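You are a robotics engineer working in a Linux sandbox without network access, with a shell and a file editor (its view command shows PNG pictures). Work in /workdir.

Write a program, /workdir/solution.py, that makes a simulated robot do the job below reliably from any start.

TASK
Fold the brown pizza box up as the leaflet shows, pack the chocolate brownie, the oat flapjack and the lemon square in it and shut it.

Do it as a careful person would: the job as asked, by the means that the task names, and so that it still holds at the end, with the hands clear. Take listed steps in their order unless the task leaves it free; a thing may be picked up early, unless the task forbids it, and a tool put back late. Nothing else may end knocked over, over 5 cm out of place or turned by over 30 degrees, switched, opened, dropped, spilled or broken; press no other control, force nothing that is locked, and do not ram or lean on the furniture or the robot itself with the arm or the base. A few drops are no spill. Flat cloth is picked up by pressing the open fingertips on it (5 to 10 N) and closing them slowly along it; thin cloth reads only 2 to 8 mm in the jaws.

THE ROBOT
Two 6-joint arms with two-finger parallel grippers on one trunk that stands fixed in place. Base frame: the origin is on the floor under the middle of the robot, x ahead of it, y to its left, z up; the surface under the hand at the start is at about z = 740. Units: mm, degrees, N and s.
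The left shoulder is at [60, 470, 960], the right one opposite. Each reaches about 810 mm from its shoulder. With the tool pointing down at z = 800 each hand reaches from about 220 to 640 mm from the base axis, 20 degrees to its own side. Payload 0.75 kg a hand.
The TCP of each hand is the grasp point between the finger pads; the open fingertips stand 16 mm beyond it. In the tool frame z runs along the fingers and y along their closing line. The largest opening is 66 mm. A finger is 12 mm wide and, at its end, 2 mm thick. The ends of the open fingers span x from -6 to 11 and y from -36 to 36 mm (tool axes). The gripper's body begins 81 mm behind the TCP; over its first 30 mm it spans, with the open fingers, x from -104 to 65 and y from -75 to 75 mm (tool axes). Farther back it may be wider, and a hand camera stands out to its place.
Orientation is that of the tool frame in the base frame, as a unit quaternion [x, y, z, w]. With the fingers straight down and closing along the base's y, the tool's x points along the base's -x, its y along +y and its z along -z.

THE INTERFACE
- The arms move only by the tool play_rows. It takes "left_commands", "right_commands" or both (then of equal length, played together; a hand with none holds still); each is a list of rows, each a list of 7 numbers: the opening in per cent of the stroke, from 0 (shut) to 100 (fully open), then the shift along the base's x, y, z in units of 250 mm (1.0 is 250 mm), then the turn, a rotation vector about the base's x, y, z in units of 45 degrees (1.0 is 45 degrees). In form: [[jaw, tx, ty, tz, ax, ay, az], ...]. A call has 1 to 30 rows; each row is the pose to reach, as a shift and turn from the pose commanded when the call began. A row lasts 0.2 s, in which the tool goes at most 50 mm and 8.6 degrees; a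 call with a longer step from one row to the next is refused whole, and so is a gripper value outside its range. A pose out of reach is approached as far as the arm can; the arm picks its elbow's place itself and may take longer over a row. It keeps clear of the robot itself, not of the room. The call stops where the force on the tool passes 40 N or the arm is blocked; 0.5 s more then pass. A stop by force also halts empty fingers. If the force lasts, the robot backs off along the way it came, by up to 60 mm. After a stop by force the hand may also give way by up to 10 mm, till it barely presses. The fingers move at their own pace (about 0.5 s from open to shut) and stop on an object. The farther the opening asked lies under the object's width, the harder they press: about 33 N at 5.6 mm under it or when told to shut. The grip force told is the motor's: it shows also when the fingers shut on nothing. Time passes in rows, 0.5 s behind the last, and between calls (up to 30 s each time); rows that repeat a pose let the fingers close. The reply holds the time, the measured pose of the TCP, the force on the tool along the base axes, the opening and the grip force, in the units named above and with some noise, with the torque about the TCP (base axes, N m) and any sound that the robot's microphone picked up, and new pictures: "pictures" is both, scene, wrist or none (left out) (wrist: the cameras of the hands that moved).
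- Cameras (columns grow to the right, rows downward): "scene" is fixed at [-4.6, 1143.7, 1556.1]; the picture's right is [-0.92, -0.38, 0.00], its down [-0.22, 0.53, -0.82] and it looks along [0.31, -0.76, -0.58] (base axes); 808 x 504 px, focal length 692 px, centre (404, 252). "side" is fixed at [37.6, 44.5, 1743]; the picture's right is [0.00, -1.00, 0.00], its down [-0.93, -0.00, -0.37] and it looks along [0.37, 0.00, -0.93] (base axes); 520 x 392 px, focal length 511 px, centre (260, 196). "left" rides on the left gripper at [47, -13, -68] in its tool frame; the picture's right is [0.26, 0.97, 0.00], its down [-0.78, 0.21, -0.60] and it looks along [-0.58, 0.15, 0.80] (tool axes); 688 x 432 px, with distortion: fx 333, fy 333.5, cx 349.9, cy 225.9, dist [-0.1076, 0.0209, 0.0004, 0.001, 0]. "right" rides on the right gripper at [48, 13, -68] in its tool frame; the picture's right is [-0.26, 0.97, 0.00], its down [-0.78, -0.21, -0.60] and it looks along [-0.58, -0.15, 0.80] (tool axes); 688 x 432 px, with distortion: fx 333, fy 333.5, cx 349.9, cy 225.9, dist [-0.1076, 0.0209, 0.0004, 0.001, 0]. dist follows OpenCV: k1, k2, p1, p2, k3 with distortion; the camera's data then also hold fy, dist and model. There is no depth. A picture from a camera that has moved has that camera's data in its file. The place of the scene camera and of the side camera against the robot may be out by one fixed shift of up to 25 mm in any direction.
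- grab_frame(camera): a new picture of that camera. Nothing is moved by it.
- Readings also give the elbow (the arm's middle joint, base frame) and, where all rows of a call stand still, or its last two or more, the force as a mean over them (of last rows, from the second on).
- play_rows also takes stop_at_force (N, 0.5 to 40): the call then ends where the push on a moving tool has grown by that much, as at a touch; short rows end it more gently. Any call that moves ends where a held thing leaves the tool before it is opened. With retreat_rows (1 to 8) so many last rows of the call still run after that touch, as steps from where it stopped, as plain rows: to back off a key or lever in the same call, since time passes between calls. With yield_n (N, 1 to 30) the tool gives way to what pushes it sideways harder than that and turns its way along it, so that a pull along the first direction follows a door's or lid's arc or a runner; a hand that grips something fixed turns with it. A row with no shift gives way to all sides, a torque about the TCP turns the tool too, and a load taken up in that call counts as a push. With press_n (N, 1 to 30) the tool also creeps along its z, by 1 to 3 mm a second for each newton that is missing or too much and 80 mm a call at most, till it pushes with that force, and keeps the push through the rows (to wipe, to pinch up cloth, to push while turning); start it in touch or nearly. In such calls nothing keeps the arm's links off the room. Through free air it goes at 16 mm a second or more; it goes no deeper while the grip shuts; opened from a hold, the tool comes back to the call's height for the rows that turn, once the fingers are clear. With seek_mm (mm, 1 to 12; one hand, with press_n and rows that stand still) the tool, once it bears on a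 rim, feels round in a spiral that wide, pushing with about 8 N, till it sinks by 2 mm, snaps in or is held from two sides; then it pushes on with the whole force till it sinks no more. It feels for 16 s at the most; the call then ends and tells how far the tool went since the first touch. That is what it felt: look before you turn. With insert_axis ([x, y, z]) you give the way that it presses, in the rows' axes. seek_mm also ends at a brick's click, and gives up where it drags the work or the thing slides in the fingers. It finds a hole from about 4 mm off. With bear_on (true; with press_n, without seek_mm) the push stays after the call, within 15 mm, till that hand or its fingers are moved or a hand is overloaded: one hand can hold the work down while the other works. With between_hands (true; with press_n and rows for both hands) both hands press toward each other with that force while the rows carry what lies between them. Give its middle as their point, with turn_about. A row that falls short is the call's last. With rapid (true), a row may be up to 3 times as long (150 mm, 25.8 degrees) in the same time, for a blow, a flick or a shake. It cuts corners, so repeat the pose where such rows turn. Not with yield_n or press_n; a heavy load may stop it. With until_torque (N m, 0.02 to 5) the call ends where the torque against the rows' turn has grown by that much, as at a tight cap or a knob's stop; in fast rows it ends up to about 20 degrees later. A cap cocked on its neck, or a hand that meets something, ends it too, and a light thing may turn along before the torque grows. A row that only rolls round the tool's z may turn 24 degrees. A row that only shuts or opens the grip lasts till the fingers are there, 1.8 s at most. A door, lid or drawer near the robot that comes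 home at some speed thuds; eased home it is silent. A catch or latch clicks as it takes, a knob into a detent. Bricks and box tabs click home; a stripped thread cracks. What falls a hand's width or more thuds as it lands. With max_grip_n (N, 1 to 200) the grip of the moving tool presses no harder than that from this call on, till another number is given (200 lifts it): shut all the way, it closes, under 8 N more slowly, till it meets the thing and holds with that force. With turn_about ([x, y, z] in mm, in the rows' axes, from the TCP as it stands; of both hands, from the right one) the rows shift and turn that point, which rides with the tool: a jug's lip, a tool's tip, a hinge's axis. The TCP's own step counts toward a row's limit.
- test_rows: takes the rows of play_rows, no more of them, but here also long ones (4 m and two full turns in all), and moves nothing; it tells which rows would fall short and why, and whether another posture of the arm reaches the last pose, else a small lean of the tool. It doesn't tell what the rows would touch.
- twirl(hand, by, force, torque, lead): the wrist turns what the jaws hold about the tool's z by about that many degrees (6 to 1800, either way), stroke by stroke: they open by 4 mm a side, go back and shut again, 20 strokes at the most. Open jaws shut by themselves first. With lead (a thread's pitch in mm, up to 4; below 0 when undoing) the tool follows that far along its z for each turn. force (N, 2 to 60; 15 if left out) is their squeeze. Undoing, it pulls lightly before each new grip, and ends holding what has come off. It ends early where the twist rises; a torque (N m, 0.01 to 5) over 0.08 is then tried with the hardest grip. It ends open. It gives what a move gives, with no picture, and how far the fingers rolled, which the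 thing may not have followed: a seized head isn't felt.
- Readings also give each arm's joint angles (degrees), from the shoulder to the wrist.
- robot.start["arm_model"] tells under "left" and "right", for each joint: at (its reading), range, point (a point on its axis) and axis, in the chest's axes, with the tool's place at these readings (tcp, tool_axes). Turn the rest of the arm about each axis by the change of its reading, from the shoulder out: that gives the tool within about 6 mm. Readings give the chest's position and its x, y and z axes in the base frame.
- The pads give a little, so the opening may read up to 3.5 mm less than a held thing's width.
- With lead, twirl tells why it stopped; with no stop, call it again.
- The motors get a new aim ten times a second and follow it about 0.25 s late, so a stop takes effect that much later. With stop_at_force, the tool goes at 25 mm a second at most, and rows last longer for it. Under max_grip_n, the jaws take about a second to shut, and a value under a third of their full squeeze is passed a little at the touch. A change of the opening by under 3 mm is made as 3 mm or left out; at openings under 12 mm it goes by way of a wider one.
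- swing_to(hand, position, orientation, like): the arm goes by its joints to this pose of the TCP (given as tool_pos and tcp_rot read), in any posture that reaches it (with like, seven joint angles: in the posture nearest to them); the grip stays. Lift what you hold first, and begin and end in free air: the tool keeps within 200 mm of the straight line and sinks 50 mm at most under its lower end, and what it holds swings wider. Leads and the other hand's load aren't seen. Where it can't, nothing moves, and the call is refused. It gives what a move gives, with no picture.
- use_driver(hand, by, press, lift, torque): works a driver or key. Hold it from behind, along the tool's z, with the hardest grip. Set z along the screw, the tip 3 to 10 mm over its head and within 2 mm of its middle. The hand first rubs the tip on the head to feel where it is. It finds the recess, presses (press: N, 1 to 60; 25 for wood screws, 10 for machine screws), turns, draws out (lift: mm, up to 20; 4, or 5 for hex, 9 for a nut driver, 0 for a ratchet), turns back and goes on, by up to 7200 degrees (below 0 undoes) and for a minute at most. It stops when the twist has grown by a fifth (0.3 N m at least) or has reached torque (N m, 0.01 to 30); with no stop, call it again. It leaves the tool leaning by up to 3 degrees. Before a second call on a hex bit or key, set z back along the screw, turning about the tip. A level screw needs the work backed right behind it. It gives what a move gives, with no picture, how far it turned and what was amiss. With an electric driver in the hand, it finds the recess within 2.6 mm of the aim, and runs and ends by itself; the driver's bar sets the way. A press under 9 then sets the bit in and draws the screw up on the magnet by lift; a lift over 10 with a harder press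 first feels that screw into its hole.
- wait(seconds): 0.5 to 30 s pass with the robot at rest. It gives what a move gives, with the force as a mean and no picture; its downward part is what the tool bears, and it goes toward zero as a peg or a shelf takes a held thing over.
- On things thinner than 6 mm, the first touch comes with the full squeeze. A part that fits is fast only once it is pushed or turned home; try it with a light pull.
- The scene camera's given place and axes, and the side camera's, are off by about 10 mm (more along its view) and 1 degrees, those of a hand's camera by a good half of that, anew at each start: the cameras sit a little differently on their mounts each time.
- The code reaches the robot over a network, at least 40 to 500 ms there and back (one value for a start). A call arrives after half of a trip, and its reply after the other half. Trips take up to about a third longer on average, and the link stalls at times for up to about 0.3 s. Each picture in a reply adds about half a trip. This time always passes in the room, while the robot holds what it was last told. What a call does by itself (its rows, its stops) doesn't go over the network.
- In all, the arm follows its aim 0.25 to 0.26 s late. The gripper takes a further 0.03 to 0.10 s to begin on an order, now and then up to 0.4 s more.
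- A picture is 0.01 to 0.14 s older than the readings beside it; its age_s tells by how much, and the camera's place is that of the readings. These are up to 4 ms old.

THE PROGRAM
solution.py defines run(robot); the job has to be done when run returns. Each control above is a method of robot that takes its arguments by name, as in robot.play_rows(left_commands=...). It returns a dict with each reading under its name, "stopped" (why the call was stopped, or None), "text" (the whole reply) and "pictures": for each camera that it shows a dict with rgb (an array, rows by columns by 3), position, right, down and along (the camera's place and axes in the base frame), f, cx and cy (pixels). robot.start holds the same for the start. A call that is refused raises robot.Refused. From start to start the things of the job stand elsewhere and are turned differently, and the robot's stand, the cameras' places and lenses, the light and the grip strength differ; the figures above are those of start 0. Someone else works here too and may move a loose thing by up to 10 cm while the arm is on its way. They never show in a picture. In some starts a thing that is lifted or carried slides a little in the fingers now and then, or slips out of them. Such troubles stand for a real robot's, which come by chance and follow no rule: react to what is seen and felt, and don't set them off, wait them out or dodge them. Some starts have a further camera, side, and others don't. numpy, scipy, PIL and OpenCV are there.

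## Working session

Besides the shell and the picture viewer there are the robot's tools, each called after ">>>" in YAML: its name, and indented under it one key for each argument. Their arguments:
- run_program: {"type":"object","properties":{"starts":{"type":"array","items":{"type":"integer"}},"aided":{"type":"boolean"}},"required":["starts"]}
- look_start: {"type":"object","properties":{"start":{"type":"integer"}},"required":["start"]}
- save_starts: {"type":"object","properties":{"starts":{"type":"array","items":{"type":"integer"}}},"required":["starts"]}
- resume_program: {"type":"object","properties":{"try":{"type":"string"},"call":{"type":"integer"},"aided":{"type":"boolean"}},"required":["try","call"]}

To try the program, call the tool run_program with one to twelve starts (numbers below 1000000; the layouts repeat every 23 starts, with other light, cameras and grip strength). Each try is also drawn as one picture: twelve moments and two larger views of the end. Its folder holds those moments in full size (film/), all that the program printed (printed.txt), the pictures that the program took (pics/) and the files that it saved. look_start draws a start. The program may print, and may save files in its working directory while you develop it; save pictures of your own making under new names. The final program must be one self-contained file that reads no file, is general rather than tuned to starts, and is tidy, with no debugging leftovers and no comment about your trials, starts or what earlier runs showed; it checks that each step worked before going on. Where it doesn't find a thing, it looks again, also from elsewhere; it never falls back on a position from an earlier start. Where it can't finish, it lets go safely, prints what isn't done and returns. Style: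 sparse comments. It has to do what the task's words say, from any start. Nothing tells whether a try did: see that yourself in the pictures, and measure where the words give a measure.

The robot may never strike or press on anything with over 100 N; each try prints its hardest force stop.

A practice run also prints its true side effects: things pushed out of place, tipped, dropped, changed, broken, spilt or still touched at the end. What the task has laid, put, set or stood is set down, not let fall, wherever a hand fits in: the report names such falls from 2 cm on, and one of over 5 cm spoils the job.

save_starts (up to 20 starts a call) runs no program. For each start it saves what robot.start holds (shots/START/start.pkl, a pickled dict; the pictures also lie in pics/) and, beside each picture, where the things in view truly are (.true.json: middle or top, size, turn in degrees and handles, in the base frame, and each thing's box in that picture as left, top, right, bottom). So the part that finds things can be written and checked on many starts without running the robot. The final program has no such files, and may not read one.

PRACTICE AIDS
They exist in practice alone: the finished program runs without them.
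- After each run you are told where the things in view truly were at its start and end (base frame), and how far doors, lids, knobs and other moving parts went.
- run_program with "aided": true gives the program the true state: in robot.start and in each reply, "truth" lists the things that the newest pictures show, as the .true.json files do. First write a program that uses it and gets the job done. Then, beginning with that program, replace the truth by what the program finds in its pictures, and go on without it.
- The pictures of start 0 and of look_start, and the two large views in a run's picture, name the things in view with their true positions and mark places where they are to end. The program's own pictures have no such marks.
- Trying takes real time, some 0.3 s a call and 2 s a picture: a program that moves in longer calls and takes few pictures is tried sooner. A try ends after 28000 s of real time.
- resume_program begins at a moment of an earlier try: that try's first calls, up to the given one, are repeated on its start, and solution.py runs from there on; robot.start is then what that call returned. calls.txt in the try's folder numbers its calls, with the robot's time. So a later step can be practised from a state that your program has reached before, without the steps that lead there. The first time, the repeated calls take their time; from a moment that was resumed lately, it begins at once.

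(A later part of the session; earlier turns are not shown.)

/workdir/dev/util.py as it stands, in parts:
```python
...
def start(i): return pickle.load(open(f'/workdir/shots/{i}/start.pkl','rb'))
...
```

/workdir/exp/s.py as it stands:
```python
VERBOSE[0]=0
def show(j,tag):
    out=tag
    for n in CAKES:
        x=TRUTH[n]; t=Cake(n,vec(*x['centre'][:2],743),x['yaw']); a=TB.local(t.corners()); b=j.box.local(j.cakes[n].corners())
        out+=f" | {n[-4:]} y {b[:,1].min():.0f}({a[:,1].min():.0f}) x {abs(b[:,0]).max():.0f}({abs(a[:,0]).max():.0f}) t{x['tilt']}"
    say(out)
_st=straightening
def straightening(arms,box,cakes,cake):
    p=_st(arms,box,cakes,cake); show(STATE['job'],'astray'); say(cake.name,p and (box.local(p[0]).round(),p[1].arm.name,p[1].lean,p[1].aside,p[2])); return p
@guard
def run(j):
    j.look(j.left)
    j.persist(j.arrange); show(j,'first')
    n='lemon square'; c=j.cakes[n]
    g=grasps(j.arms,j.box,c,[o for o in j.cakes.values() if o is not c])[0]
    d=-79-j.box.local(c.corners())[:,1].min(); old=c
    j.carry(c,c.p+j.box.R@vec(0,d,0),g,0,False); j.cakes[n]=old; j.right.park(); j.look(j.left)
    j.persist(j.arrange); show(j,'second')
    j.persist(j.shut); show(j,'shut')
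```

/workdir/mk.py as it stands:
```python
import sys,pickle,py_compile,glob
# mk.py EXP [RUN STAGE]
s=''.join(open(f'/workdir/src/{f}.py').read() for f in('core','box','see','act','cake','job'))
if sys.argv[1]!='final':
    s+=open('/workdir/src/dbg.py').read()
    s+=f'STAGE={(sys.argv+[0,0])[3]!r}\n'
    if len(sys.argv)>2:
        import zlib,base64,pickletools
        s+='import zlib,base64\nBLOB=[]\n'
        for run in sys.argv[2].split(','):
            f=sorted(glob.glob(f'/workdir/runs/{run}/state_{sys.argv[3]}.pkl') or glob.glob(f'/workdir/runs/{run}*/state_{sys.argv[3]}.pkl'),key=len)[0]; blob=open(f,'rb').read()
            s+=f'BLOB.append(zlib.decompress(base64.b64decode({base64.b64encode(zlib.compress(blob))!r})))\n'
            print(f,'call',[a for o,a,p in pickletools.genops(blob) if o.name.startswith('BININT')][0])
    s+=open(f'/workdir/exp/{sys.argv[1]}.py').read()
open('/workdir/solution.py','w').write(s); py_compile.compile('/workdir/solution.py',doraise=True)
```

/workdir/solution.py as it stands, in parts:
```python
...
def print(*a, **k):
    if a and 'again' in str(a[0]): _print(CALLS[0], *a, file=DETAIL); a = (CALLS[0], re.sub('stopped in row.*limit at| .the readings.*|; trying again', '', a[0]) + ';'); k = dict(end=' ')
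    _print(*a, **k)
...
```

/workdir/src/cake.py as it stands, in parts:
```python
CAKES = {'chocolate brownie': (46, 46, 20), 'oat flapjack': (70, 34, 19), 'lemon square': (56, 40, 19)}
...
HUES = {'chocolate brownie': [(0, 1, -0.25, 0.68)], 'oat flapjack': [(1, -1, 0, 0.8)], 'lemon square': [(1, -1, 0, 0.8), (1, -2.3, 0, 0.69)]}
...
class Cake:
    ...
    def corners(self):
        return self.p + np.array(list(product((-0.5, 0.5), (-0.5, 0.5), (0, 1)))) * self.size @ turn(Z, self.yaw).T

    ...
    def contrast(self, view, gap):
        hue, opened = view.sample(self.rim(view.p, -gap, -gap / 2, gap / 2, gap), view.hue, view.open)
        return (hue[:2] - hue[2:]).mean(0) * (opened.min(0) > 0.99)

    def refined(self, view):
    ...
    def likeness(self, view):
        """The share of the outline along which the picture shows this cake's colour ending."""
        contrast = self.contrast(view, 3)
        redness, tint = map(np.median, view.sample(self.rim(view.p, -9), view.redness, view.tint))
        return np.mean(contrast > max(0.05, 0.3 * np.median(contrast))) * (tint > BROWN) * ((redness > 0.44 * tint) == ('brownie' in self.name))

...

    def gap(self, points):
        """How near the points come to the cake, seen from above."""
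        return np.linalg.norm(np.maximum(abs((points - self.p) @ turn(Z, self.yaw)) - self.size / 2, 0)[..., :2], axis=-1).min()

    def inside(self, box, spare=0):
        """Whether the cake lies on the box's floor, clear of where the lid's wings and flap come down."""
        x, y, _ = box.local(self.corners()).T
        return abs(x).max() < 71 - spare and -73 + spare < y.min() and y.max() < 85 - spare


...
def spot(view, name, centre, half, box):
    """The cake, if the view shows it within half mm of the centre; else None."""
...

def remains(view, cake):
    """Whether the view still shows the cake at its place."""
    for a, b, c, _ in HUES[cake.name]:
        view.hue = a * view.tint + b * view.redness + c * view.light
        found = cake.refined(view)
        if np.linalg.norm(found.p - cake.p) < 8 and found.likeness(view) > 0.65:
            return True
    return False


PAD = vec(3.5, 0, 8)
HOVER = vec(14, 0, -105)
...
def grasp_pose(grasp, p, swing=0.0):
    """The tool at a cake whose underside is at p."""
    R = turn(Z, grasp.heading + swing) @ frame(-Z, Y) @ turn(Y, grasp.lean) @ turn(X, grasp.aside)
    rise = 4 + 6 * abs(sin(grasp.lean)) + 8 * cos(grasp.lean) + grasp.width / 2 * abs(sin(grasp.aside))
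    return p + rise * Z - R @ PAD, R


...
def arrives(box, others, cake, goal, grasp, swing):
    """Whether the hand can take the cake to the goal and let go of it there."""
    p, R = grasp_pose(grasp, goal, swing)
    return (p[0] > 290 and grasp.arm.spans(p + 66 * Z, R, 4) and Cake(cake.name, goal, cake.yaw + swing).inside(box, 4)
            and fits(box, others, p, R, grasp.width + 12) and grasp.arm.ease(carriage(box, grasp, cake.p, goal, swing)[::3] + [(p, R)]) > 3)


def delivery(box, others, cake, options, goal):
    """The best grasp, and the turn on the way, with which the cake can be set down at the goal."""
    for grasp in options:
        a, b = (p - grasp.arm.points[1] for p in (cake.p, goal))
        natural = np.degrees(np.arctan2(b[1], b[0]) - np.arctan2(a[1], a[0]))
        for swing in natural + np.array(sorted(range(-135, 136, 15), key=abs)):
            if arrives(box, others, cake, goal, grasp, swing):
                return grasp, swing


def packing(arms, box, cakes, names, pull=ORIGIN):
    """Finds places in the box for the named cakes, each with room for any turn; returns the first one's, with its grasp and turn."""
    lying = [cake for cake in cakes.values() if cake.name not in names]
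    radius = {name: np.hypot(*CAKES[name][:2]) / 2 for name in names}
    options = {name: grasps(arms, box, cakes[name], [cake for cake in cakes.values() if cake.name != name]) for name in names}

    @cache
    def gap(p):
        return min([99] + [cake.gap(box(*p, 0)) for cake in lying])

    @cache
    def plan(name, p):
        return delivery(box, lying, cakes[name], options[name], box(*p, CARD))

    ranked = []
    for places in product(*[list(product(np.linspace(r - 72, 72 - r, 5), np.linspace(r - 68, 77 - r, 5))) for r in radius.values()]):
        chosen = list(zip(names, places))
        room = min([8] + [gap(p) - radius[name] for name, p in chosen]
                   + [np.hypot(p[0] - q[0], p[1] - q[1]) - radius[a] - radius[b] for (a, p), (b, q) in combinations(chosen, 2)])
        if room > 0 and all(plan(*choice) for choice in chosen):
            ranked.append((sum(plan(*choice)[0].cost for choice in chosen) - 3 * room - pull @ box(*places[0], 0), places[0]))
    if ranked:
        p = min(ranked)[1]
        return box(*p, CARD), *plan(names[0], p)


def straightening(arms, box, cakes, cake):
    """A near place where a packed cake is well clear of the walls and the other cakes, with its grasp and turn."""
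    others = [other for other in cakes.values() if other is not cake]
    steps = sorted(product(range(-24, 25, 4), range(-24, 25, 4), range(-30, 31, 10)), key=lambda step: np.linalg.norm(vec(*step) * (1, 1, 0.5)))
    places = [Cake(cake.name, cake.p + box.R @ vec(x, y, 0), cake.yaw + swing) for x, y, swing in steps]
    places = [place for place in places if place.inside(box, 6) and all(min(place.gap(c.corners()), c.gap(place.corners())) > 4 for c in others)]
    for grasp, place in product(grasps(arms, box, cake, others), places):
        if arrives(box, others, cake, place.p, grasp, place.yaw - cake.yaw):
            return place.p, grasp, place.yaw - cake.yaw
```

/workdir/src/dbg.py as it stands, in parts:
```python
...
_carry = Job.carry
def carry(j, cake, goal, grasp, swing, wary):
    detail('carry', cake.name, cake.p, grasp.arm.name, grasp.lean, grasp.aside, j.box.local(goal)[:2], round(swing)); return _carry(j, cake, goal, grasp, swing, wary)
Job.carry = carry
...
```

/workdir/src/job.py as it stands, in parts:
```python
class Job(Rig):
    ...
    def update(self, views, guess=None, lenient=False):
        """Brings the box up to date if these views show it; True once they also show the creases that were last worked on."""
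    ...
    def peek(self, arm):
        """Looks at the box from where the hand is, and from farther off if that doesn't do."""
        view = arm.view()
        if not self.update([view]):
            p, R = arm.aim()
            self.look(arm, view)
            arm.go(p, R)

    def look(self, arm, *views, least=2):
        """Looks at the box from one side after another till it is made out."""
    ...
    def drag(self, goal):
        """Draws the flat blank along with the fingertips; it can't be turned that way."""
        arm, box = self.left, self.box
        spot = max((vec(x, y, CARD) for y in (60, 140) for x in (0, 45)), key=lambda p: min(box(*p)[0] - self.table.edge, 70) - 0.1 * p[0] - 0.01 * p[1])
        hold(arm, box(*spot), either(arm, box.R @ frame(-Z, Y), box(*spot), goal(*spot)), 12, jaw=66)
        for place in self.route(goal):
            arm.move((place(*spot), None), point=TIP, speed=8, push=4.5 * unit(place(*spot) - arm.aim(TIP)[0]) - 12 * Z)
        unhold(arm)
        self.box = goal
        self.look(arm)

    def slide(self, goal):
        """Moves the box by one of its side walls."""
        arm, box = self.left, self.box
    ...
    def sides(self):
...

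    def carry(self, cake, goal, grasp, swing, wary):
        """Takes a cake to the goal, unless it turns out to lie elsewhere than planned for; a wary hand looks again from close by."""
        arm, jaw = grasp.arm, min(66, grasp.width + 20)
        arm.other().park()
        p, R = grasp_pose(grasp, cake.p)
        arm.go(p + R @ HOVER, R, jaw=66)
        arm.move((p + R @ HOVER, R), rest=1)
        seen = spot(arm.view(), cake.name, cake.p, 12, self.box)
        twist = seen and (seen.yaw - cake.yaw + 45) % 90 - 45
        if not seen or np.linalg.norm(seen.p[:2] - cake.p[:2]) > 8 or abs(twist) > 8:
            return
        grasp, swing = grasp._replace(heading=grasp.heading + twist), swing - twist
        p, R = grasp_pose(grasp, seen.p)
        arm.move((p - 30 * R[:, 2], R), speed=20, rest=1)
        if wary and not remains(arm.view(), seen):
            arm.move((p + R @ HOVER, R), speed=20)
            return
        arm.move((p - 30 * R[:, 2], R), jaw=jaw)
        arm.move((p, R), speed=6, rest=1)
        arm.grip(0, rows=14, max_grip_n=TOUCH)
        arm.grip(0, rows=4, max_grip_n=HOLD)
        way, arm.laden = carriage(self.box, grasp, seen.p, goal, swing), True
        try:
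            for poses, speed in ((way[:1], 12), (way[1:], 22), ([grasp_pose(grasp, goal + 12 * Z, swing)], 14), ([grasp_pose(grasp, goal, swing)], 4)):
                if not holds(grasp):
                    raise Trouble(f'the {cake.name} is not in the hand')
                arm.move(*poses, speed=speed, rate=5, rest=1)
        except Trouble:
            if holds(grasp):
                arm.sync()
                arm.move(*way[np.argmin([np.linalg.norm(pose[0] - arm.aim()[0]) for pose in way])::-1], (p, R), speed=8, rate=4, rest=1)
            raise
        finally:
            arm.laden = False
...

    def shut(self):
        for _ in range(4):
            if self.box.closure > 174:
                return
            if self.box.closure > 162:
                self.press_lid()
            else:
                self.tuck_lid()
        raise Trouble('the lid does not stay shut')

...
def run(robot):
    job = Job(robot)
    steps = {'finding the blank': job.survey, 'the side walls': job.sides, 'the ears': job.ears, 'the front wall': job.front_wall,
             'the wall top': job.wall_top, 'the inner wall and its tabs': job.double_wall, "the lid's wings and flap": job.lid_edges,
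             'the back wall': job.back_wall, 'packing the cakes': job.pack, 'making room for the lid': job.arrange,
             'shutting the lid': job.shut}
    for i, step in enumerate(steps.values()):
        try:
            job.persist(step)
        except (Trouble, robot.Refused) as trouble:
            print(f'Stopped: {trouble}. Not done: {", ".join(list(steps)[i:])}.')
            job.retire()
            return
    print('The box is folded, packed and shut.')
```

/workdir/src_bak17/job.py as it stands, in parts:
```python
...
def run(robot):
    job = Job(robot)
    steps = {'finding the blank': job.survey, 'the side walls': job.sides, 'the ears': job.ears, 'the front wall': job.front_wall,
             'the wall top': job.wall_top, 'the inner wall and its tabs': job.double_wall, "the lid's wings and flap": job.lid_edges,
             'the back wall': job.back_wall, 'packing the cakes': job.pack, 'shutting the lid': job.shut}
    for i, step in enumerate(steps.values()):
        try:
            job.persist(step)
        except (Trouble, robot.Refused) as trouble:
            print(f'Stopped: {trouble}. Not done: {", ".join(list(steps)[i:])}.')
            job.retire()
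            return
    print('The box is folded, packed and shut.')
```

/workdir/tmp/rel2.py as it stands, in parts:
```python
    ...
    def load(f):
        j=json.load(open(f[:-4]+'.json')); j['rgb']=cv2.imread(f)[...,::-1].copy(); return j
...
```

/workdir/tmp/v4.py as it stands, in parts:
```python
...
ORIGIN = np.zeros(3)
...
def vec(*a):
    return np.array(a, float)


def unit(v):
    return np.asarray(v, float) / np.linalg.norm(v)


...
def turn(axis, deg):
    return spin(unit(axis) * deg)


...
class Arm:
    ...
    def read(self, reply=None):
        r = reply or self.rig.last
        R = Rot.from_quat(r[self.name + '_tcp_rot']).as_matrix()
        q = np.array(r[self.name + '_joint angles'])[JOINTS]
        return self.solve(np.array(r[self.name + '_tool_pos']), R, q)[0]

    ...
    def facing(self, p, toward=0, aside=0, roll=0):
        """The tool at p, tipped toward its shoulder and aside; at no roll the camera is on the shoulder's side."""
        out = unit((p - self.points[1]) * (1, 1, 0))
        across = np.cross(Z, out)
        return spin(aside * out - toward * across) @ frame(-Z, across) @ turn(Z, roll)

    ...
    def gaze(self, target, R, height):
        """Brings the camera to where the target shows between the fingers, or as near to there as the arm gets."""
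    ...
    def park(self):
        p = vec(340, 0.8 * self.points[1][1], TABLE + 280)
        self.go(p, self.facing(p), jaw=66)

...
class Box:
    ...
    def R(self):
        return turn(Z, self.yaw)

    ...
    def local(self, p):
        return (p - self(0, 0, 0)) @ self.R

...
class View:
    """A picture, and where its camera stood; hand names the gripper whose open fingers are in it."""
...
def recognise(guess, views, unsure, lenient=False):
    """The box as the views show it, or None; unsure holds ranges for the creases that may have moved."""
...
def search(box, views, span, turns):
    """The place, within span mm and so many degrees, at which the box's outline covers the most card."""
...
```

>>> resume_program:
  try: "128_start1062"
  call: 863
  aided: true

```text
start 1062: the program ran to its end; ended at 3023 s after 350 calls; force stops 0; side effects: none; picture: runs/133_start1062/film.png
truly, at the start (base frame, mm): brown pizza box middle [476.0, 265.0, 741.0], turned 30.0 degrees; chocolate brownie middle [655.0, -205.0, 758.0], turned 79.0 degrees; brown pizza box inside top [475.0, 267.0, 743.0], turned 30.0 degrees; oat flapjack middle [578.0, -182.0, 757.0], turned 69.0 degrees; lemon square middle [502.0, -159.0, 757.0], turned 76.0 degrees; brown pizza box left side middle [382.0, 212.0, 741.0], turned to 0.0 degrees (shut 90.0, open 0.0); brown pizza box left front ear middle [438.0, 112.0, 741.0], turned to -0.0 degrees (shut 90.0, open 0.0); brown pizza box left back ear middle [326.0, 310.0, 741.0], turned to 0.0 degrees (shut 90.0, open 0.0); brown pizza box front wall middle [532.0, 167.0, 741.0], turned to -0.0 degrees (shut 90.0, open 0.0); brown pizza box wall top middle [545.0, 143.0, 741.0], turned to -0.0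 degrees (shut 90.0, open 0.0); brown pizza box inner wall middle [558.0, 120.0, 741.0], turned to 0.0 degrees (shut 90.0, open 0.0); brown pizza box back wall middle [420.0, 364.0, 741.0], turned to -0.0 degrees (shut 90.0, open 0.0); brown pizza box left lid wing middle [279.0, 412.0, 741.0], turned to 0.0 degrees (shut 90.0, open 0.0); brown pizza box right side middle [570.0, 319.0, 741.0], turned to -0.0 degrees (shut 90.0, open 0.0); brown pizza box right front ear middle [626.0, 219.0, 741.0], turned to -0.0 degrees (shut 90.0, open 0.0); brown pizza box lid middle [366.0, 458.0, 741.0], turned to -0.0 degrees (shut 90.0, open 0.0)
truly, at the end (base frame, mm): brown pizza box middle [405.0, 110.0, 741.0], turned -1.0 degrees; chocolate brownie middle [443.0, 121.0, 753.0], turned 88.0 degrees; brown pizza box inside top [405.0, 112.0, 743.0], turned -1.0 degrees; oat flapjack middle [370.0, 148.0, 752.0], turned 97.0 degrees; lemon square middle [382.0, 74.0, 752.0], turned 90.0 degrees; brown pizza box lid flap middle [408.0, 372.0, 888.0], turned to 58.9 degrees (shut 90.0, open 0.0); brown pizza box left lid wing middle [329.0, 298.0, 837.0], turned to 94.2 degrees (shut 90.0, open 0.0); brown pizza box lid middle [407.0, 306.0, 820.0], turned to -1.2 degrees (shut 90.0, open 0.0); brown pizza box right lid wing middle [485.0, 296.0, 837.0], turned to 94.7 degrees (shut 90.0, open 0.0); brown pizza box left back ear middle [349.0, 196.0, 766.0], turned to 90.1 degrees (shut 90.0, open 0.0); brown pizza box back wall middle [406.0, 218.0, 756.0], turned to 37.1 degrees (shut 90.0, open 0.0); brown pizza box right back ear middle [463.0, 195.0, 766.0], turned to 89.9 degrees (shut 90.0, open 0.0); brown pizza box left side middle [321.0, 111.0, 766.0], turned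 to 89.8 degrees (shut 90.0, open 0.0); brown pizza box right side middle [489.0, 109.0, 766.0], turned to 89.3 degrees (shut 90.0, open 0.0); white serving board middle [578.0, -182.0, 744.0], turned 73.0 degrees; brown pizza box wall top middle [404.0, 24.0, 790.0], turned to 90.4 degrees (shut 90.0, open 0.0)
truly, parts that move: brown pizza box left side turns from 90 (shut) to 0 (open) degrees: 0 at the start, 0 to 89.8 on the way, 89.8 at the end; brown pizza box left front ear turns from 90 (shut) to 0 (open) degrees: -0 at the start, -0 to 89.6 on the way, 89.6 at the end; brown pizza box left back ear turns from 90 (shut) to 0 (open) degrees: 0 at the start, 0 to 90.1 on the way, 90.1 at the end; brown pizza box front wall turns from 90 (shut) to 0 (open) degrees: -0 at the start, -0 to 89.4 on the way, 89.4 at the end; brown pizza box wall top turns from 90 (shut) to 0 (open) degrees: -0 at the start, -0 to 90.4 on the way, 90.4 at the end; brown pizza box inner wall turns from 90 (shut) to 0 (open) degrees: 0 at the start, 0 to 88.7 on the way, 88.7 at the end; brown pizza box back wall turns from 90 (shut) to 0 (open) degrees: -0 at the start, -0 to 38.6 on the way, 37.1 at the end; brown pizza box left lid wing turns from 90 (shut) to 0 (open) degrees: 0 at the start, 0 to 94.2 on the way, 94.2 at the end
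939 the oat flapjack is not found; 1007 the oat flapjack is not found; 1075 the oat flapjack is not found; 1143 the oat flapjack is not found; 1211 TROUBLE the oat flapjack is not found ['persist', 'arrange', 'find']
```

```bash
cd /workdir; grep -E "spot|confirm" runs/133_start1062/detail.txt | grep -E "spot" | head -24 | cut -c1-120; python3 - <<'E'
import cv2,numpy as np,glob
fs=sorted(glob.glob('runs/133_start1062/pics/*_left.png'),key=lambda f:int(f.split('/')[-1].split('_')[0]))
fs=fs[5:11]
ims=[cv2.imread(f) for f in fs]
for i,x in zip(ims,fs): cv2.putText(i,x.split('/')[-1],(5,20),0,.7,(0,255,255),2)
cv2.imwrite('tmp/m.png',np.vstack([np.hstack(ims[i:i+2]) for i in (0,2,4)]))
E
```

```text
879 spot chocolate brownie 24 err [ 3.  -3.9] z3 -0.0 1.00
881 spot oat flapjack 24 None
883 spot oat flapjack 24 None
885 spot oat flapjack 24 None
888 spot oat flapjack 170 None
891 spot oat flapjack 170 None
894 spot oat flapjack 170 None
897 spot oat flapjack 170 None
900 spot oat flapjack 170 None
903 spot oat flapjack 170 None
906 spot oat flapjack 170 None
909 spot oat flapjack 170 None
912 spot oat flapjack 170 None
915 spot oat flapjack 170 None
918 spot oat flapjack 170 None
921 spot oat flapjack 170 None
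924 spot oat flapjack 170 None
927 spot oat flapjack 170 None
930 spot oat flapjack 170 None
933 spot oat flapjack 170 None
936 spot oat flapjack 170 None
939 spot oat flapjack 170 None
947 spot chocolate brownie 24 err [ 2.8 -3.3] z3 -0.1 1.00
949 spot oat flapjack 24 None
```

View /workdir/tmp/m.png

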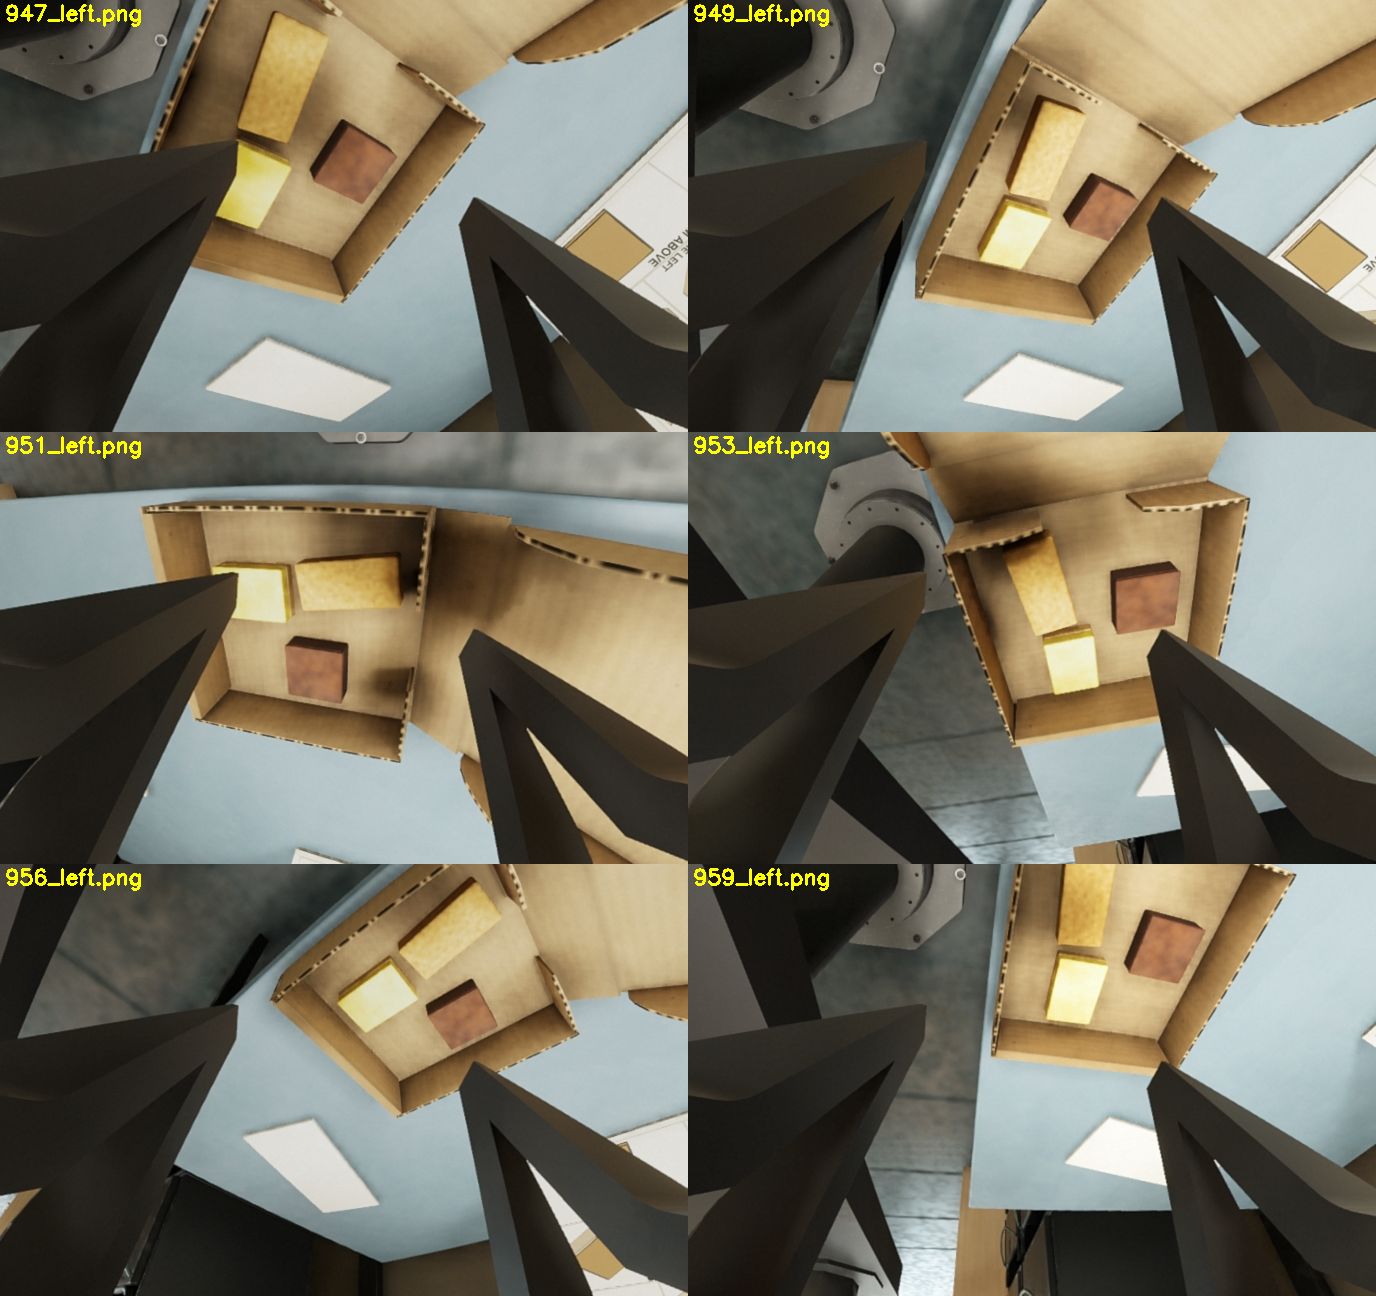

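```bash
cd /workdir; cp src_bak17/job.py src/job.py; python3 - <<'E'
def sub(f,a,b):
    s=open(f).read(); assert s.count(a)==1,(f,a,s.count(a)); open(f,'w').write(s.replace(a,b))
c='src/cake.py'; j='src/job.py'
s=open(c).read(); a=s.index('def remains('); b=s.index('PAD = vec')
open(c,'w').write(s[:a]+'''def track(view, cake, shifts=(ORIGIN,)):
    """The cake, if the view still shows it at one of these shifts from its place; else None."""
    starts = [Cake(cake.name, cake.p + shift, cake.yaw) for shift in shifts]
    for a, b, c, _ in HUES[cake.name]:
        view.hue = a * view.tint + b * view.redness + c * view.light
        finds = [found for start in starts for found in [start.refined(view)] if np.linalg.norm(found.p - start.p) < 8 and found.likeness(view) > 0.65]
        if finds:
            return max(finds, key=lambda found: np.tanh(3 * found.contrast(view, 2)).mean())


'''+s[b:])
sub(c,'''    def gap(self, points):''','''    def riding(self, before, after):
        """The cake as it lies when the box has moved with it."""
        return Cake(self.name, after(*before.local(self.p)), self.yaw + after.yaw - before.yaw)

    def gap(self, points):''')
sub(c,"place.inside(box, 6) and all(min(place.gap(c.corners()), c.gap(place.corners())) > 4 for c in others)]","place.inside(box, 4) and all(min(place.gap(c.corners()), c.gap(place.corners())) > 4 for c in others)]")
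sub(j,"not remains(arm.view(), seen)","not track(arm.view(), seen)")
sub(j,'''        seen = spot(arm.view(), cake.name, cake.p, 12, self.box)
        twist''','''        view = arm.view()
        seen = spot(view, cake.name, cake.p, 12, self.box) or cake.inside(self.box, -12) and track(view, cake)
        twist''')
sub(j,'''        self.box = goal
        self.look(arm)

    def place(''','''        self.box = goal
        self.look(arm)
        self.cakes.update({name: cake.riding(box, self.box) for name, cake in self.cakes.items() if cake.inside(box, -12)})

    def place(''')
sub(j,'''    def shut(self):
''','''    def recheck(self):
        """Follows the packed cakes from their last places, in views from three sides."""
        arm, target, finds = self.left, self.box(0, -10, 0), {name: [] for name in CAKES}
        for aside, roll in ((15, 30), (-15, -30), (0, 70)):
            view = arm.gaze(target, arm.facing(target, 5, aside, roll), 260) and arm.view()
            box = view and recognise(self.box, [view], {})
            for name, cake in self.cakes.items() if box else ():
                found = track(view, cake.riding(self.box, box), [y * box.R @ Y for y in (7, 0, -7, -14)])
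                finds[name] += [found.riding(box, self.box)] if found else []
        for name in filter(finds.get, CAKES):
            *p, yaw = np.median([(*cake.p, cake.yaw) for cake in finds[name]], 0)
            self.cakes[name] = Cake(name, vec(*p), yaw)

    def arrange(self):
        """Brings the box to where it can be shut; a cake that has crept to where the flap or a wing comes down is moved back."""
        for _ in range(4):
            self.place((400, 110, 0), self.at_lid, near=150)
            self.recheck()
            astray = [cake for cake in self.cakes.values() if not cake.inside(self.box, -1)]
            plan = astray and straightening(self.arms, self.box, self.cakes, astray[0])
            if not plan:
                return
            self.carry(astray[0], *plan, wary=False)
            self.right.park()
            self.look(self.left)

    def shut(self):
''')
sub(j,"""'packing the cakes': job.pack, 'shutting the lid': job.shut}""","""'packing the cakes': job.pack, 'making room for the lid': job.arrange,
             'shutting the lid': job.shut}""")
E
python3 mk.py final; cp solution.py tmp/v4.py
cat > tmp/tr.py <<'E'
import sys,glob,pickle,time,json,numpy as np,importlib.util,cv2
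sp=importlib.util.spec_from_file_location('s','/workdir/tmp/v4.py'); S=importlib.util.module_from_spec(sp); sp.loader.exec_module(S)
L=pickle.load(open('runs/133_start1062/log.pkl','rb')); st=pickle.load(open('runs/128_start1062/state_pack.pkl','rb'))
b0=S.Box(*st['box']); gains=st['arms'][0]['gains']
pic=None; k=0
TB=S.Box(405.4,110.4,-0.7)
for e in L:
    if e.get('pictures') and 'left' in e['pictures']: pic=e['pictures']['left']
    if 'spot' in e:
        s=e['spot']; k+=1
        if k>7: break
        v=S.View(dict(pic,rgb=cv2.imdecode(pic['rgb'],1)),*s['view'],gains,'left'); B=S.Box(*s['box'])
        t=time.time(); b=S.recognise(B,[v],{})
        out=f"{s['n']} {b and np.round([b.x-B.x,b.y-B.y],1)}"
        for n,(p,y) in st['cakes'].items():
            if not b: break
            c=S.track(v,S.Cake(n,p,y).riding(b0,b),[y*b.R@S.Y for y in (7,0,-7,-14)])
            out+=f" | {n[-4:]} "+(f"{b.local(c.p)[:2].round(1)} {(c.yaw-b.yaw)%180:.0f}" if c else 'None')
        print(out,f'{time.time()-t:.1f}s')
E
python3 tmp/tr.py; grep -E "brow\[|flap\[|squa\[" runs/133_start1062/detail.txt | head -5 | cut -c1-170; OMP_NUM_THREADS=1 OPENBLAS_NUM_THREADS=1 python3 tmp/st.py | grep -c NONE
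```

```text
879 [0.3 0.3] | jack [-34.9  36. ] 98 | uare [-21.2 -39.3] 92 | wnie [38.3 10.9] 179 3.4s
881 [ 0.7 -0.3] | jack None | uare None | wnie [39.1 11.5] 179 3.3s
883 [ 0.6 -0.3] | jack None | uare None | wnie [38.1 10.9] 179 3.0s
885 [-0.1 -0.6] | jack [-32.6  27.2] 99 | uare None | wnie None 3.4s
888 [0.4 0.1] | jack None | uare [-19.3 -37.9] 90 | wnie [38.8 11.4] 0 3.4s
891 [ 0.2 -0.8] | jack [-33.2  26.5] 97 | uare [-21.1 -38. ] 89 | wnie [38.3 12. ] 179 3.2s
894 None 0.1s
864 look.gaze.go l[-56 116 212] F[ 6 -8  0] w66/0 T 399,6,1 brow[37 22 13]94 flap[-35  38  12]100 squa[-20 -34  12]95 LS=90 RS=89 FW=89 WT=90 IW=89 BW=39 FL=59 LW=94 RW=9
871 place.slide.move l[-76 107  11] F[ 6 -9 -5] w2/20 T 405,110,-1 brow[38 12 13]88 flap[-36  37  12]97 squa[-21 -37  12]90 BW=37
872 place.slide.move l[-82 109  10] F[ 6 -8 -5] w40/0 squa[-22 -36  12]90
2
```

```bash
cd /workdir; python3 - <<'E'
c='src/cake.py'
s=open(c).read(); a=s.index('def delivery('); b=s.index('def packing(')
open(c,'w').write(s[:a]+'''def delivery(box, others, cake, options, goal):
    """The best grasp, and the turn on the way, with which the cake can be set down at the goal."""
    def crowding(swing):
        # Cakes creep toward the front wall when the box is slid.
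        return 4 * max(0, -60 - box.local(Cake(cake.name, goal, cake.yaw + swing).corners())[:, 1].min())

    best = None
    for grasp in options:
        a, b = (p - grasp.arm.points[1] for p in (cake.p, goal))
        natural = np.degrees(np.arctan2(b[1], b[0]) - np.arctan2(a[1], a[0]))
        for swing in sorted(natural + np.array(sorted(range(-135, 136, 15), key=abs)), key=crowding):
            cost = grasp.cost + crowding(swing)
            if best and cost >= best[0].cost:
                break
            if arrives(box, others, cake, goal, grasp, swing):
                best = grasp._replace(cost=cost), swing
        if best and best[0].cost <= grasp.cost:
            break
    return best


'''+s[b:])
E
python3 mk.py final; cp solution.py tmp/v4.py
cat > tmp/pk.py <<'E'
import sys,glob,pickle,time,re,numpy as np,importlib.util
from multiprocessing import Pool
def mod(f):
    sp=importlib.util.spec_from_file_location('s',f); S=importlib.util.module_from_spec(sp); sp.loader.exec_module(S); S.cv2.setNumThreads(1); return S
MS=[mod(f) for f in sys.argv[1:]]
def sim(S,s,txt):
    box=S.Box(*s['box']); arms=[S.Arm.__new__(S.Arm) for _ in range(2)]
    for a,d in zip(arms,s['arms']): vars(a).update(d)
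    cakes={}
    for n in S.CAKES:
        m=re.search(n.split()[1][:4]+r'\[ *(-?\d+) +(-?\d+) +(75\d)\](-?\d+)',txt)
        if not m: return None
        cakes[n]=S.Cake(n,S.vec(int(m[1]),int(m[2]),748),float(m[4]))
    names,far=list(S.CAKES),3*S.unit(box(0,0,0)-arms[1].points[1]); log=[]; t=time.time()
    for i,name in enumerate(names):
        for attempt in range(7):
            cake,later=cakes[name],[n for n in names[i+1:] if not cakes[n].inside(box)]
            if cake.inside(box) and (not later or S.packing(arms,box,cakes,later)): break
            plan=S.packing(arms,box,cakes,[name]+later) or S.packing(arms,box,cakes,[name],far)
            if cake.inside(box) and (not plan or np.linalg.norm(plan[0]-cake.p)<15): break
            if not plan: return 'FAIL'
            cakes[name]=S.Cake(name,plan[0],cake.yaw+plan[2]); log.append(f'{plan[1].arm.name[0]}{plan[1].lean},{plan[1].aside}s{plan[2]:.0f}')
    cs=list(cakes.values()); g=min(min(np.linalg.norm(np.maximum(abs((a.corners()-b.p)@S.turn(S.Z,b.yaw))-b.size/2,0)[:,:2],axis=1).min() for b in cs if b is not a) for a in cs)
    return f"y{min(box.local(c.corners())[:,1].min() for c in cs):.0f} g{g:.0f} {' '.join(log)} {time.time()-t:.0f}s"
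def one(f):
    s=pickle.load(open(f,'rb')); txt=open(f.replace('state_pack.pkl','detail.txt')).read()
    return f.split('/')[1][9:]+' '+' || '.join(str(sim(S,s,txt)) for S in MS)
fs={int(f.split('start')[1].split('/')[0])%23:f for f in sorted(glob.glob('runs/1[012][0-9]_*/state_pack.pkl'))}
with Pool(2) as P:
    for r in P.imap(one,fs.values()): print(r,flush=True)
E
time OMP_NUM_THREADS=1 OPENBLAS_NUM_THREADS=1 timeout 400 python3 tmp/pk.py tmp/solution_v3.py tmp/v4.py
```

```text
231 y-66 g18 l-15,10s121 r25,0s19 l0,0s2 r20,-10s25 17s || y-62 g13 l-15,10s121 r25,0s19 l0,0s2 r20,-10s40 27s
54 y-65 g10 r10,0s-13 r-25,0s79 r-30,0s49 13s || y-65 g10 r10,0s-13 r-25,0s79 r-30,0s49 18s
35 y-68 g7 r0,0s-79 r0,0s-78 r-5,0s-30 8s || y-59 g5 r0,0s-124 r0,0s-78 r-5,0s-30 8s
36 y-67 g12 r0,0s-25 r0,0s-24 r20,0s41 5s || y-59 g12 r0,0s-55 r0,0s-24 r20,0s42 5s
43 y-67 g6 r0,0s84 r0,0s23 r0,0s5 6s || y-55 g18 r0,0s84 r0,0s116 r0,0s91 6s
118 y-68 g7 r0,0s-34 r20,0s-82 r-5,0s23 8s || y-60 g12 r0,0s104 r10,0s-77 r-20,0s93 9s
52 y-62 g13 l-20,10s100 r30,0s53 r30,-10s39 5s || y-62 g13 l-20,10s100 r30,0s53 r30,-10s39 8s
53 y-66 g6 l25,0s-99 l15,0s5 l-15,0s117 8s || y-56 g23 r-25,-10s-9 l15,0s-75 l-15,0s152 9s
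45 y-67 g11 r5,10s130 r-20,0s39 l15,0s-87 10s || y-61 g17 r-15,10s33 r-15,0s45 l15,0s-86 15s
48 y-64 g10 r0,0s16 r20,0s43 r-30,0s15 8s || y-59 g15 r0,0s31 r20,0s43 r-30,0s15 10s
120 y-68 g9 r0,0s-40 r-10,0s36 r20,0s19 7s || y-59 g5 r5,0s-31 r-30,0s39 r-10,0s-25 7s
124 y-68 g14 r0,0s34 r-10,0s36 r20,0s35 6s || y-54 g14 r15,0s58 r15,0s44 r0,0s139 7s
125 y-67 g12 r0,0s-37 r0,0s-37 r5,0s27 7s || y-59 g12 r0,0s-67 r0,0s-37 r15,0s-77 8s
126 y-66 g15 r-25,0s19 r0,0s26 r15,0s12 7s || y-61 g13 r-10,0s16 r20,0s28 r-30,0s15 9s
1141 y-65 g7 r0,0s99 r0,0s22 r0,0s-0 6s || y-56 g6 r0,0s99 r0,0s99 r0,0s-77 7s
130 y-65 g3 r0,0s28 r0,0s45 r5,0s41 7s || y-55 g18 r0,0s28 r0,0s47 r0,0s131 7s
39 y-68 g8 r0,0s7 r0,0s83 r10,0s54 5s || y-51 g5 r0,0s15 r0,0s74 r10,0s52 5s
40 y-68 g10 r0,0s-2 r0,0s2 r-5,0s54 6s || y-61 g8 r0,0s-32 r0,0s2 r-5,0s54 7s
1030 y-68 g10 r0,0s48 r0,0s-6 r0,-10s30 6s || y-60 g13 r0,0s135 r-5,0s138 r-5,-10s56 7s
42 y-68 g6 r0,0s29 r0,0s-32 r-10,0s-79 7s || y-55 g11 r0,0s29 r10,0s63 r0,0s19 7s
46 y-68 g9 r0,0s27 r-5,0s106 r15,0s-71 9s || y-59 g13 r0,0s-66 r-10,0s114 r-20,0s105 9s
1062 y-62 g6 r-25,0s14 r-5,0s30 r0,0s17 4s || y-59 g12 r-25,0s14 r-5,0s30 r0,0s92 5s
67 y-68 g10 r5,0s-14 r-15,0s48 r-25,0s48 10s || y-59 g15 r10,-10s-21 r-25,0s54 r0,0s-13 14s
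real	3m25.326s
user	6m20.244s
sys	0m0.158s
```

```bash
cd /workdir; python3 - <<'E'
def sub(f,a,b):
    s=open(f).read(); assert s.count(a)==1,(f,a,s.count(a)); open(f,'w').write(s.replace(a,b))
j='src/job.py'
sub(j,'''    def carry(self, cake, goal, grasp, swing, wary):
        """Takes a cake to the goal, unless it turns out to lie elsewhere than planned for; a wary hand looks again from close by."""''',
'''    def carry(self, cake, goal, grasp, swing, wary=False, lift=True):
        """Lifts or slides a cake to the goal, unless it turns out to lie elsewhere than planned for; a wary hand looks again from close by."""''')
sub(j,"or cake.inside(self.box, -12) and track(view, cake)","or not lift and track(view, cake)")
sub(j,'''        try:
            for poses, speed in ((way[:1], 12), (way[1:], 22), ([grasp_pose(grasp, goal + 12 * Z, swing)], 14), ([grasp_pose(grasp, goal, swing)], 4)):
''','''        aloft = [(way[:1], 12), (way[1:], 22), ([grasp_pose(grasp, goal + 12 * Z, swing)], 14)] if lift else []
        try:
            for poses, speed in aloft + [([grasp_pose(grasp, goal, swing)], 4)]:
''')
sub(j,"self.carry(astray[0], *plan, wary=False)","self.carry(astray[0], *plan, lift=False)")
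sub('src/dbg.py',"def carry(j, cake, goal, grasp, swing, wary):","def carry(j, cake, goal, grasp, swing, **k):")
sub('src/dbg.py',"return _carry(j, cake, goal, grasp, swing, wary)","return _carry(j, cake, goal, grasp, swing, **k)")
s=open('exp/s.py').read()
s=s.replace("j.carry(c,c.p+j.box.R@vec(0,d,0),g,0,False)","j.carry(c,c.p+j.box.R@vec(0,d-1,0),g,0,lift=False)")
open('exp/s.py','w').write(s)
E
python3 mk.py s 128_start1062 pack
```

```text
/workdir/runs/128_start1062/state_pack.pkl call 863
```

>>> resume_program:
  try: "128_start1062"
  call: 863
  aided: true

```text
start 1062: the program ran to its end; ended at 2643 s after 114 calls; force stops 0; side effects: none; picture: runs/134_start1062/film.png
truly, at the start (base frame, mm): brown pizza box middle [476.0, 265.0, 741.0], turned 30.0 degrees; chocolate brownie middle [655.0, -205.0, 758.0], turned 79.0 degrees; brown pizza box inside top [475.0, 267.0, 743.0], turned 30.0 degrees; oat flapjack middle [578.0, -182.0, 757.0], turned 69.0 degrees; lemon square middle [502.0, -159.0, 757.0], turned 76.0 degrees; brown pizza box left side middle [382.0, 212.0, 741.0], turned to 0.0 degrees (shut 90.0, open 0.0); brown pizza box left front ear middle [438.0, 112.0, 741.0], turned to -0.0 degrees (shut 90.0, open 0.0); brown pizza box left back ear middle [326.0, 310.0, 741.0], turned to 0.0 degrees (shut 90.0, open 0.0); brown pizza box front wall middle [532.0, 167.0, 741.0], turned to -0.0 degrees (shut 90.0, open 0.0); brown pizza box wall top middle [545.0, 143.0, 741.0], turned to -0.0 degrees (shut 90.0, open 0.0); brown pizza box inner wall middle [558.0, 120.0, 741.0], turned to 0.0 degrees (shut 90.0, open 0.0); brown pizza box back wall middle [420.0, 364.0, 741.0], turned to -0.0 degrees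 (shut 90.0, open 0.0); brown pizza box left lid wing middle [279.0, 412.0, 741.0], turned to 0.0 degrees (shut 90.0, open 0.0); brown pizza box right side middle [570.0, 319.0, 741.0], turned to -0.0 degrees (shut 90.0, open 0.0); brown pizza box right front ear middle [626.0, 219.0, 741.0], turned to -0.0 degrees (shut 90.0, open 0.0); brown pizza box lid middle [366.0, 458.0, 741.0], turned to -0.0 degrees (shut 90.0, open 0.0)
truly, at the end (base frame, mm): brown pizza box middle [405.0, 108.0, 741.0], turned 0.0 degrees; chocolate brownie middle [444.0, 120.0, 753.0], turned 88.0 degrees; brown pizza box inside top [405.0, 110.0, 743.0], turned 0.0 degrees; oat flapjack middle [371.0, 146.0, 752.0], turned 98.0 degrees; lemon square middle [383.0, 70.0, 752.0], turned 90.0 degrees; brown pizza box left lid wing middle [327.0, 113.0, 770.0], turned to 94.2 degrees (shut 90.0, open 0.0); brown pizza box lid middle [405.0, 115.0, 788.0], turned to 92.7 degrees (shut 90.0, open 0.0); brown pizza box left side middle [321.0, 109.0, 766.0], turned to 89.8 degrees (shut 90.0, open 0.0); brown pizza box left back ear middle [349.0, 194.0, 766.0], turned to 90.0 degrees (shut 90.0, open 0.0); brown pizza box wall top middle [405.0, 22.0, 790.0], turned to 90.5 degrees (shut 90.0, open 0.0); brown pizza box back wall middle [406.0, 198.0, 766.0], turned to 88.1 degrees (shut 90.0, open 0.0); brown pizza box lid flap middle [405.0, 30.0, 767.0], turned to 87.1 degrees (shut 90.0, open 0.0); brown pizza box inner wall middle [405.0, 26.0, 766.0], turned to 88.7 degrees (shut 90.0, open 0.0); brown pizza box front wall middle [405.0, 19.0, 766.0], turned to 89.4 degrees (shut 90.0, open 0.0); brown pizza box right back ear middle [463.0, 194.0, 766.0], turned to 89.4 degrees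 (shut 90.0, open 0.0); brown pizza box right lid wing middle [483.0, 112.0, 770.0], turned to 94.7 degrees (shut 90.0, open 0.0)
truly, parts that move: brown pizza box left side turns from 90 (shut) to 0 (open) degrees: 0 at the start, 0 to 89.8 on the way, 89.8 at the end; brown pizza box left front ear turns from 90 (shut) to 0 (open) degrees: -0 at the start, -0 to 90 on the way, 89.6 at the end; brown pizza box left back ear turns from 90 (shut) to 0 (open) degrees: 0 at the start, 0 to 90.1 on the way, 90 at the end; brown pizza box front wall turns from 90 (shut) to 0 (open) degrees: -0 at the start, -0 to 90 on the way, 89.4 at the end; brown pizza box wall top turns from 90 (shut) to 0 (open) degrees: -0 at the start, -0 to 90.5 on the way, 90.5 at the end; brown pizza box inner wall turns from 90 (shut) to 0 (open) degrees: 0 at the start, 0 to 88.7 on the way, 88.7 at the end; brown pizza box back wall turns from 90 (shut) to 0 (open) degrees: -0 at the start, -0 to 90.5 on the way, 88.1 at the end; brown pizza box left lid wing turns from 90 (shut) to 0 (open) degrees: 0 at the start, 0 to 94.2 on the way, 94.2 at the end
883 first | wnie y -11(-11) x 62(63) t0 | jack y 0(1) x 57(57) t0 | uare y -66(-64) x 42(42) t0
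908 astray | wnie y -11(-11) x 62(63) t0 | jack y 0(1) x 57(57) t0 | uare y -81(-79) x 40(41) t0
908 lemon square (array([-20., -37.,   3.]), 'left', 0, 0, np.float64(0.0))
933 second | wnie y -11(-10) x 62(61) t0 | jack y 0(0) x 57(58) t0 | uare y -68(-67) x 41(42) t0
977 shut | wnie y -7(-12) x 61(63) t0 | jack y 4(1) x 58(56) t0 | uare y -65(-66) x 42(42) t0
```

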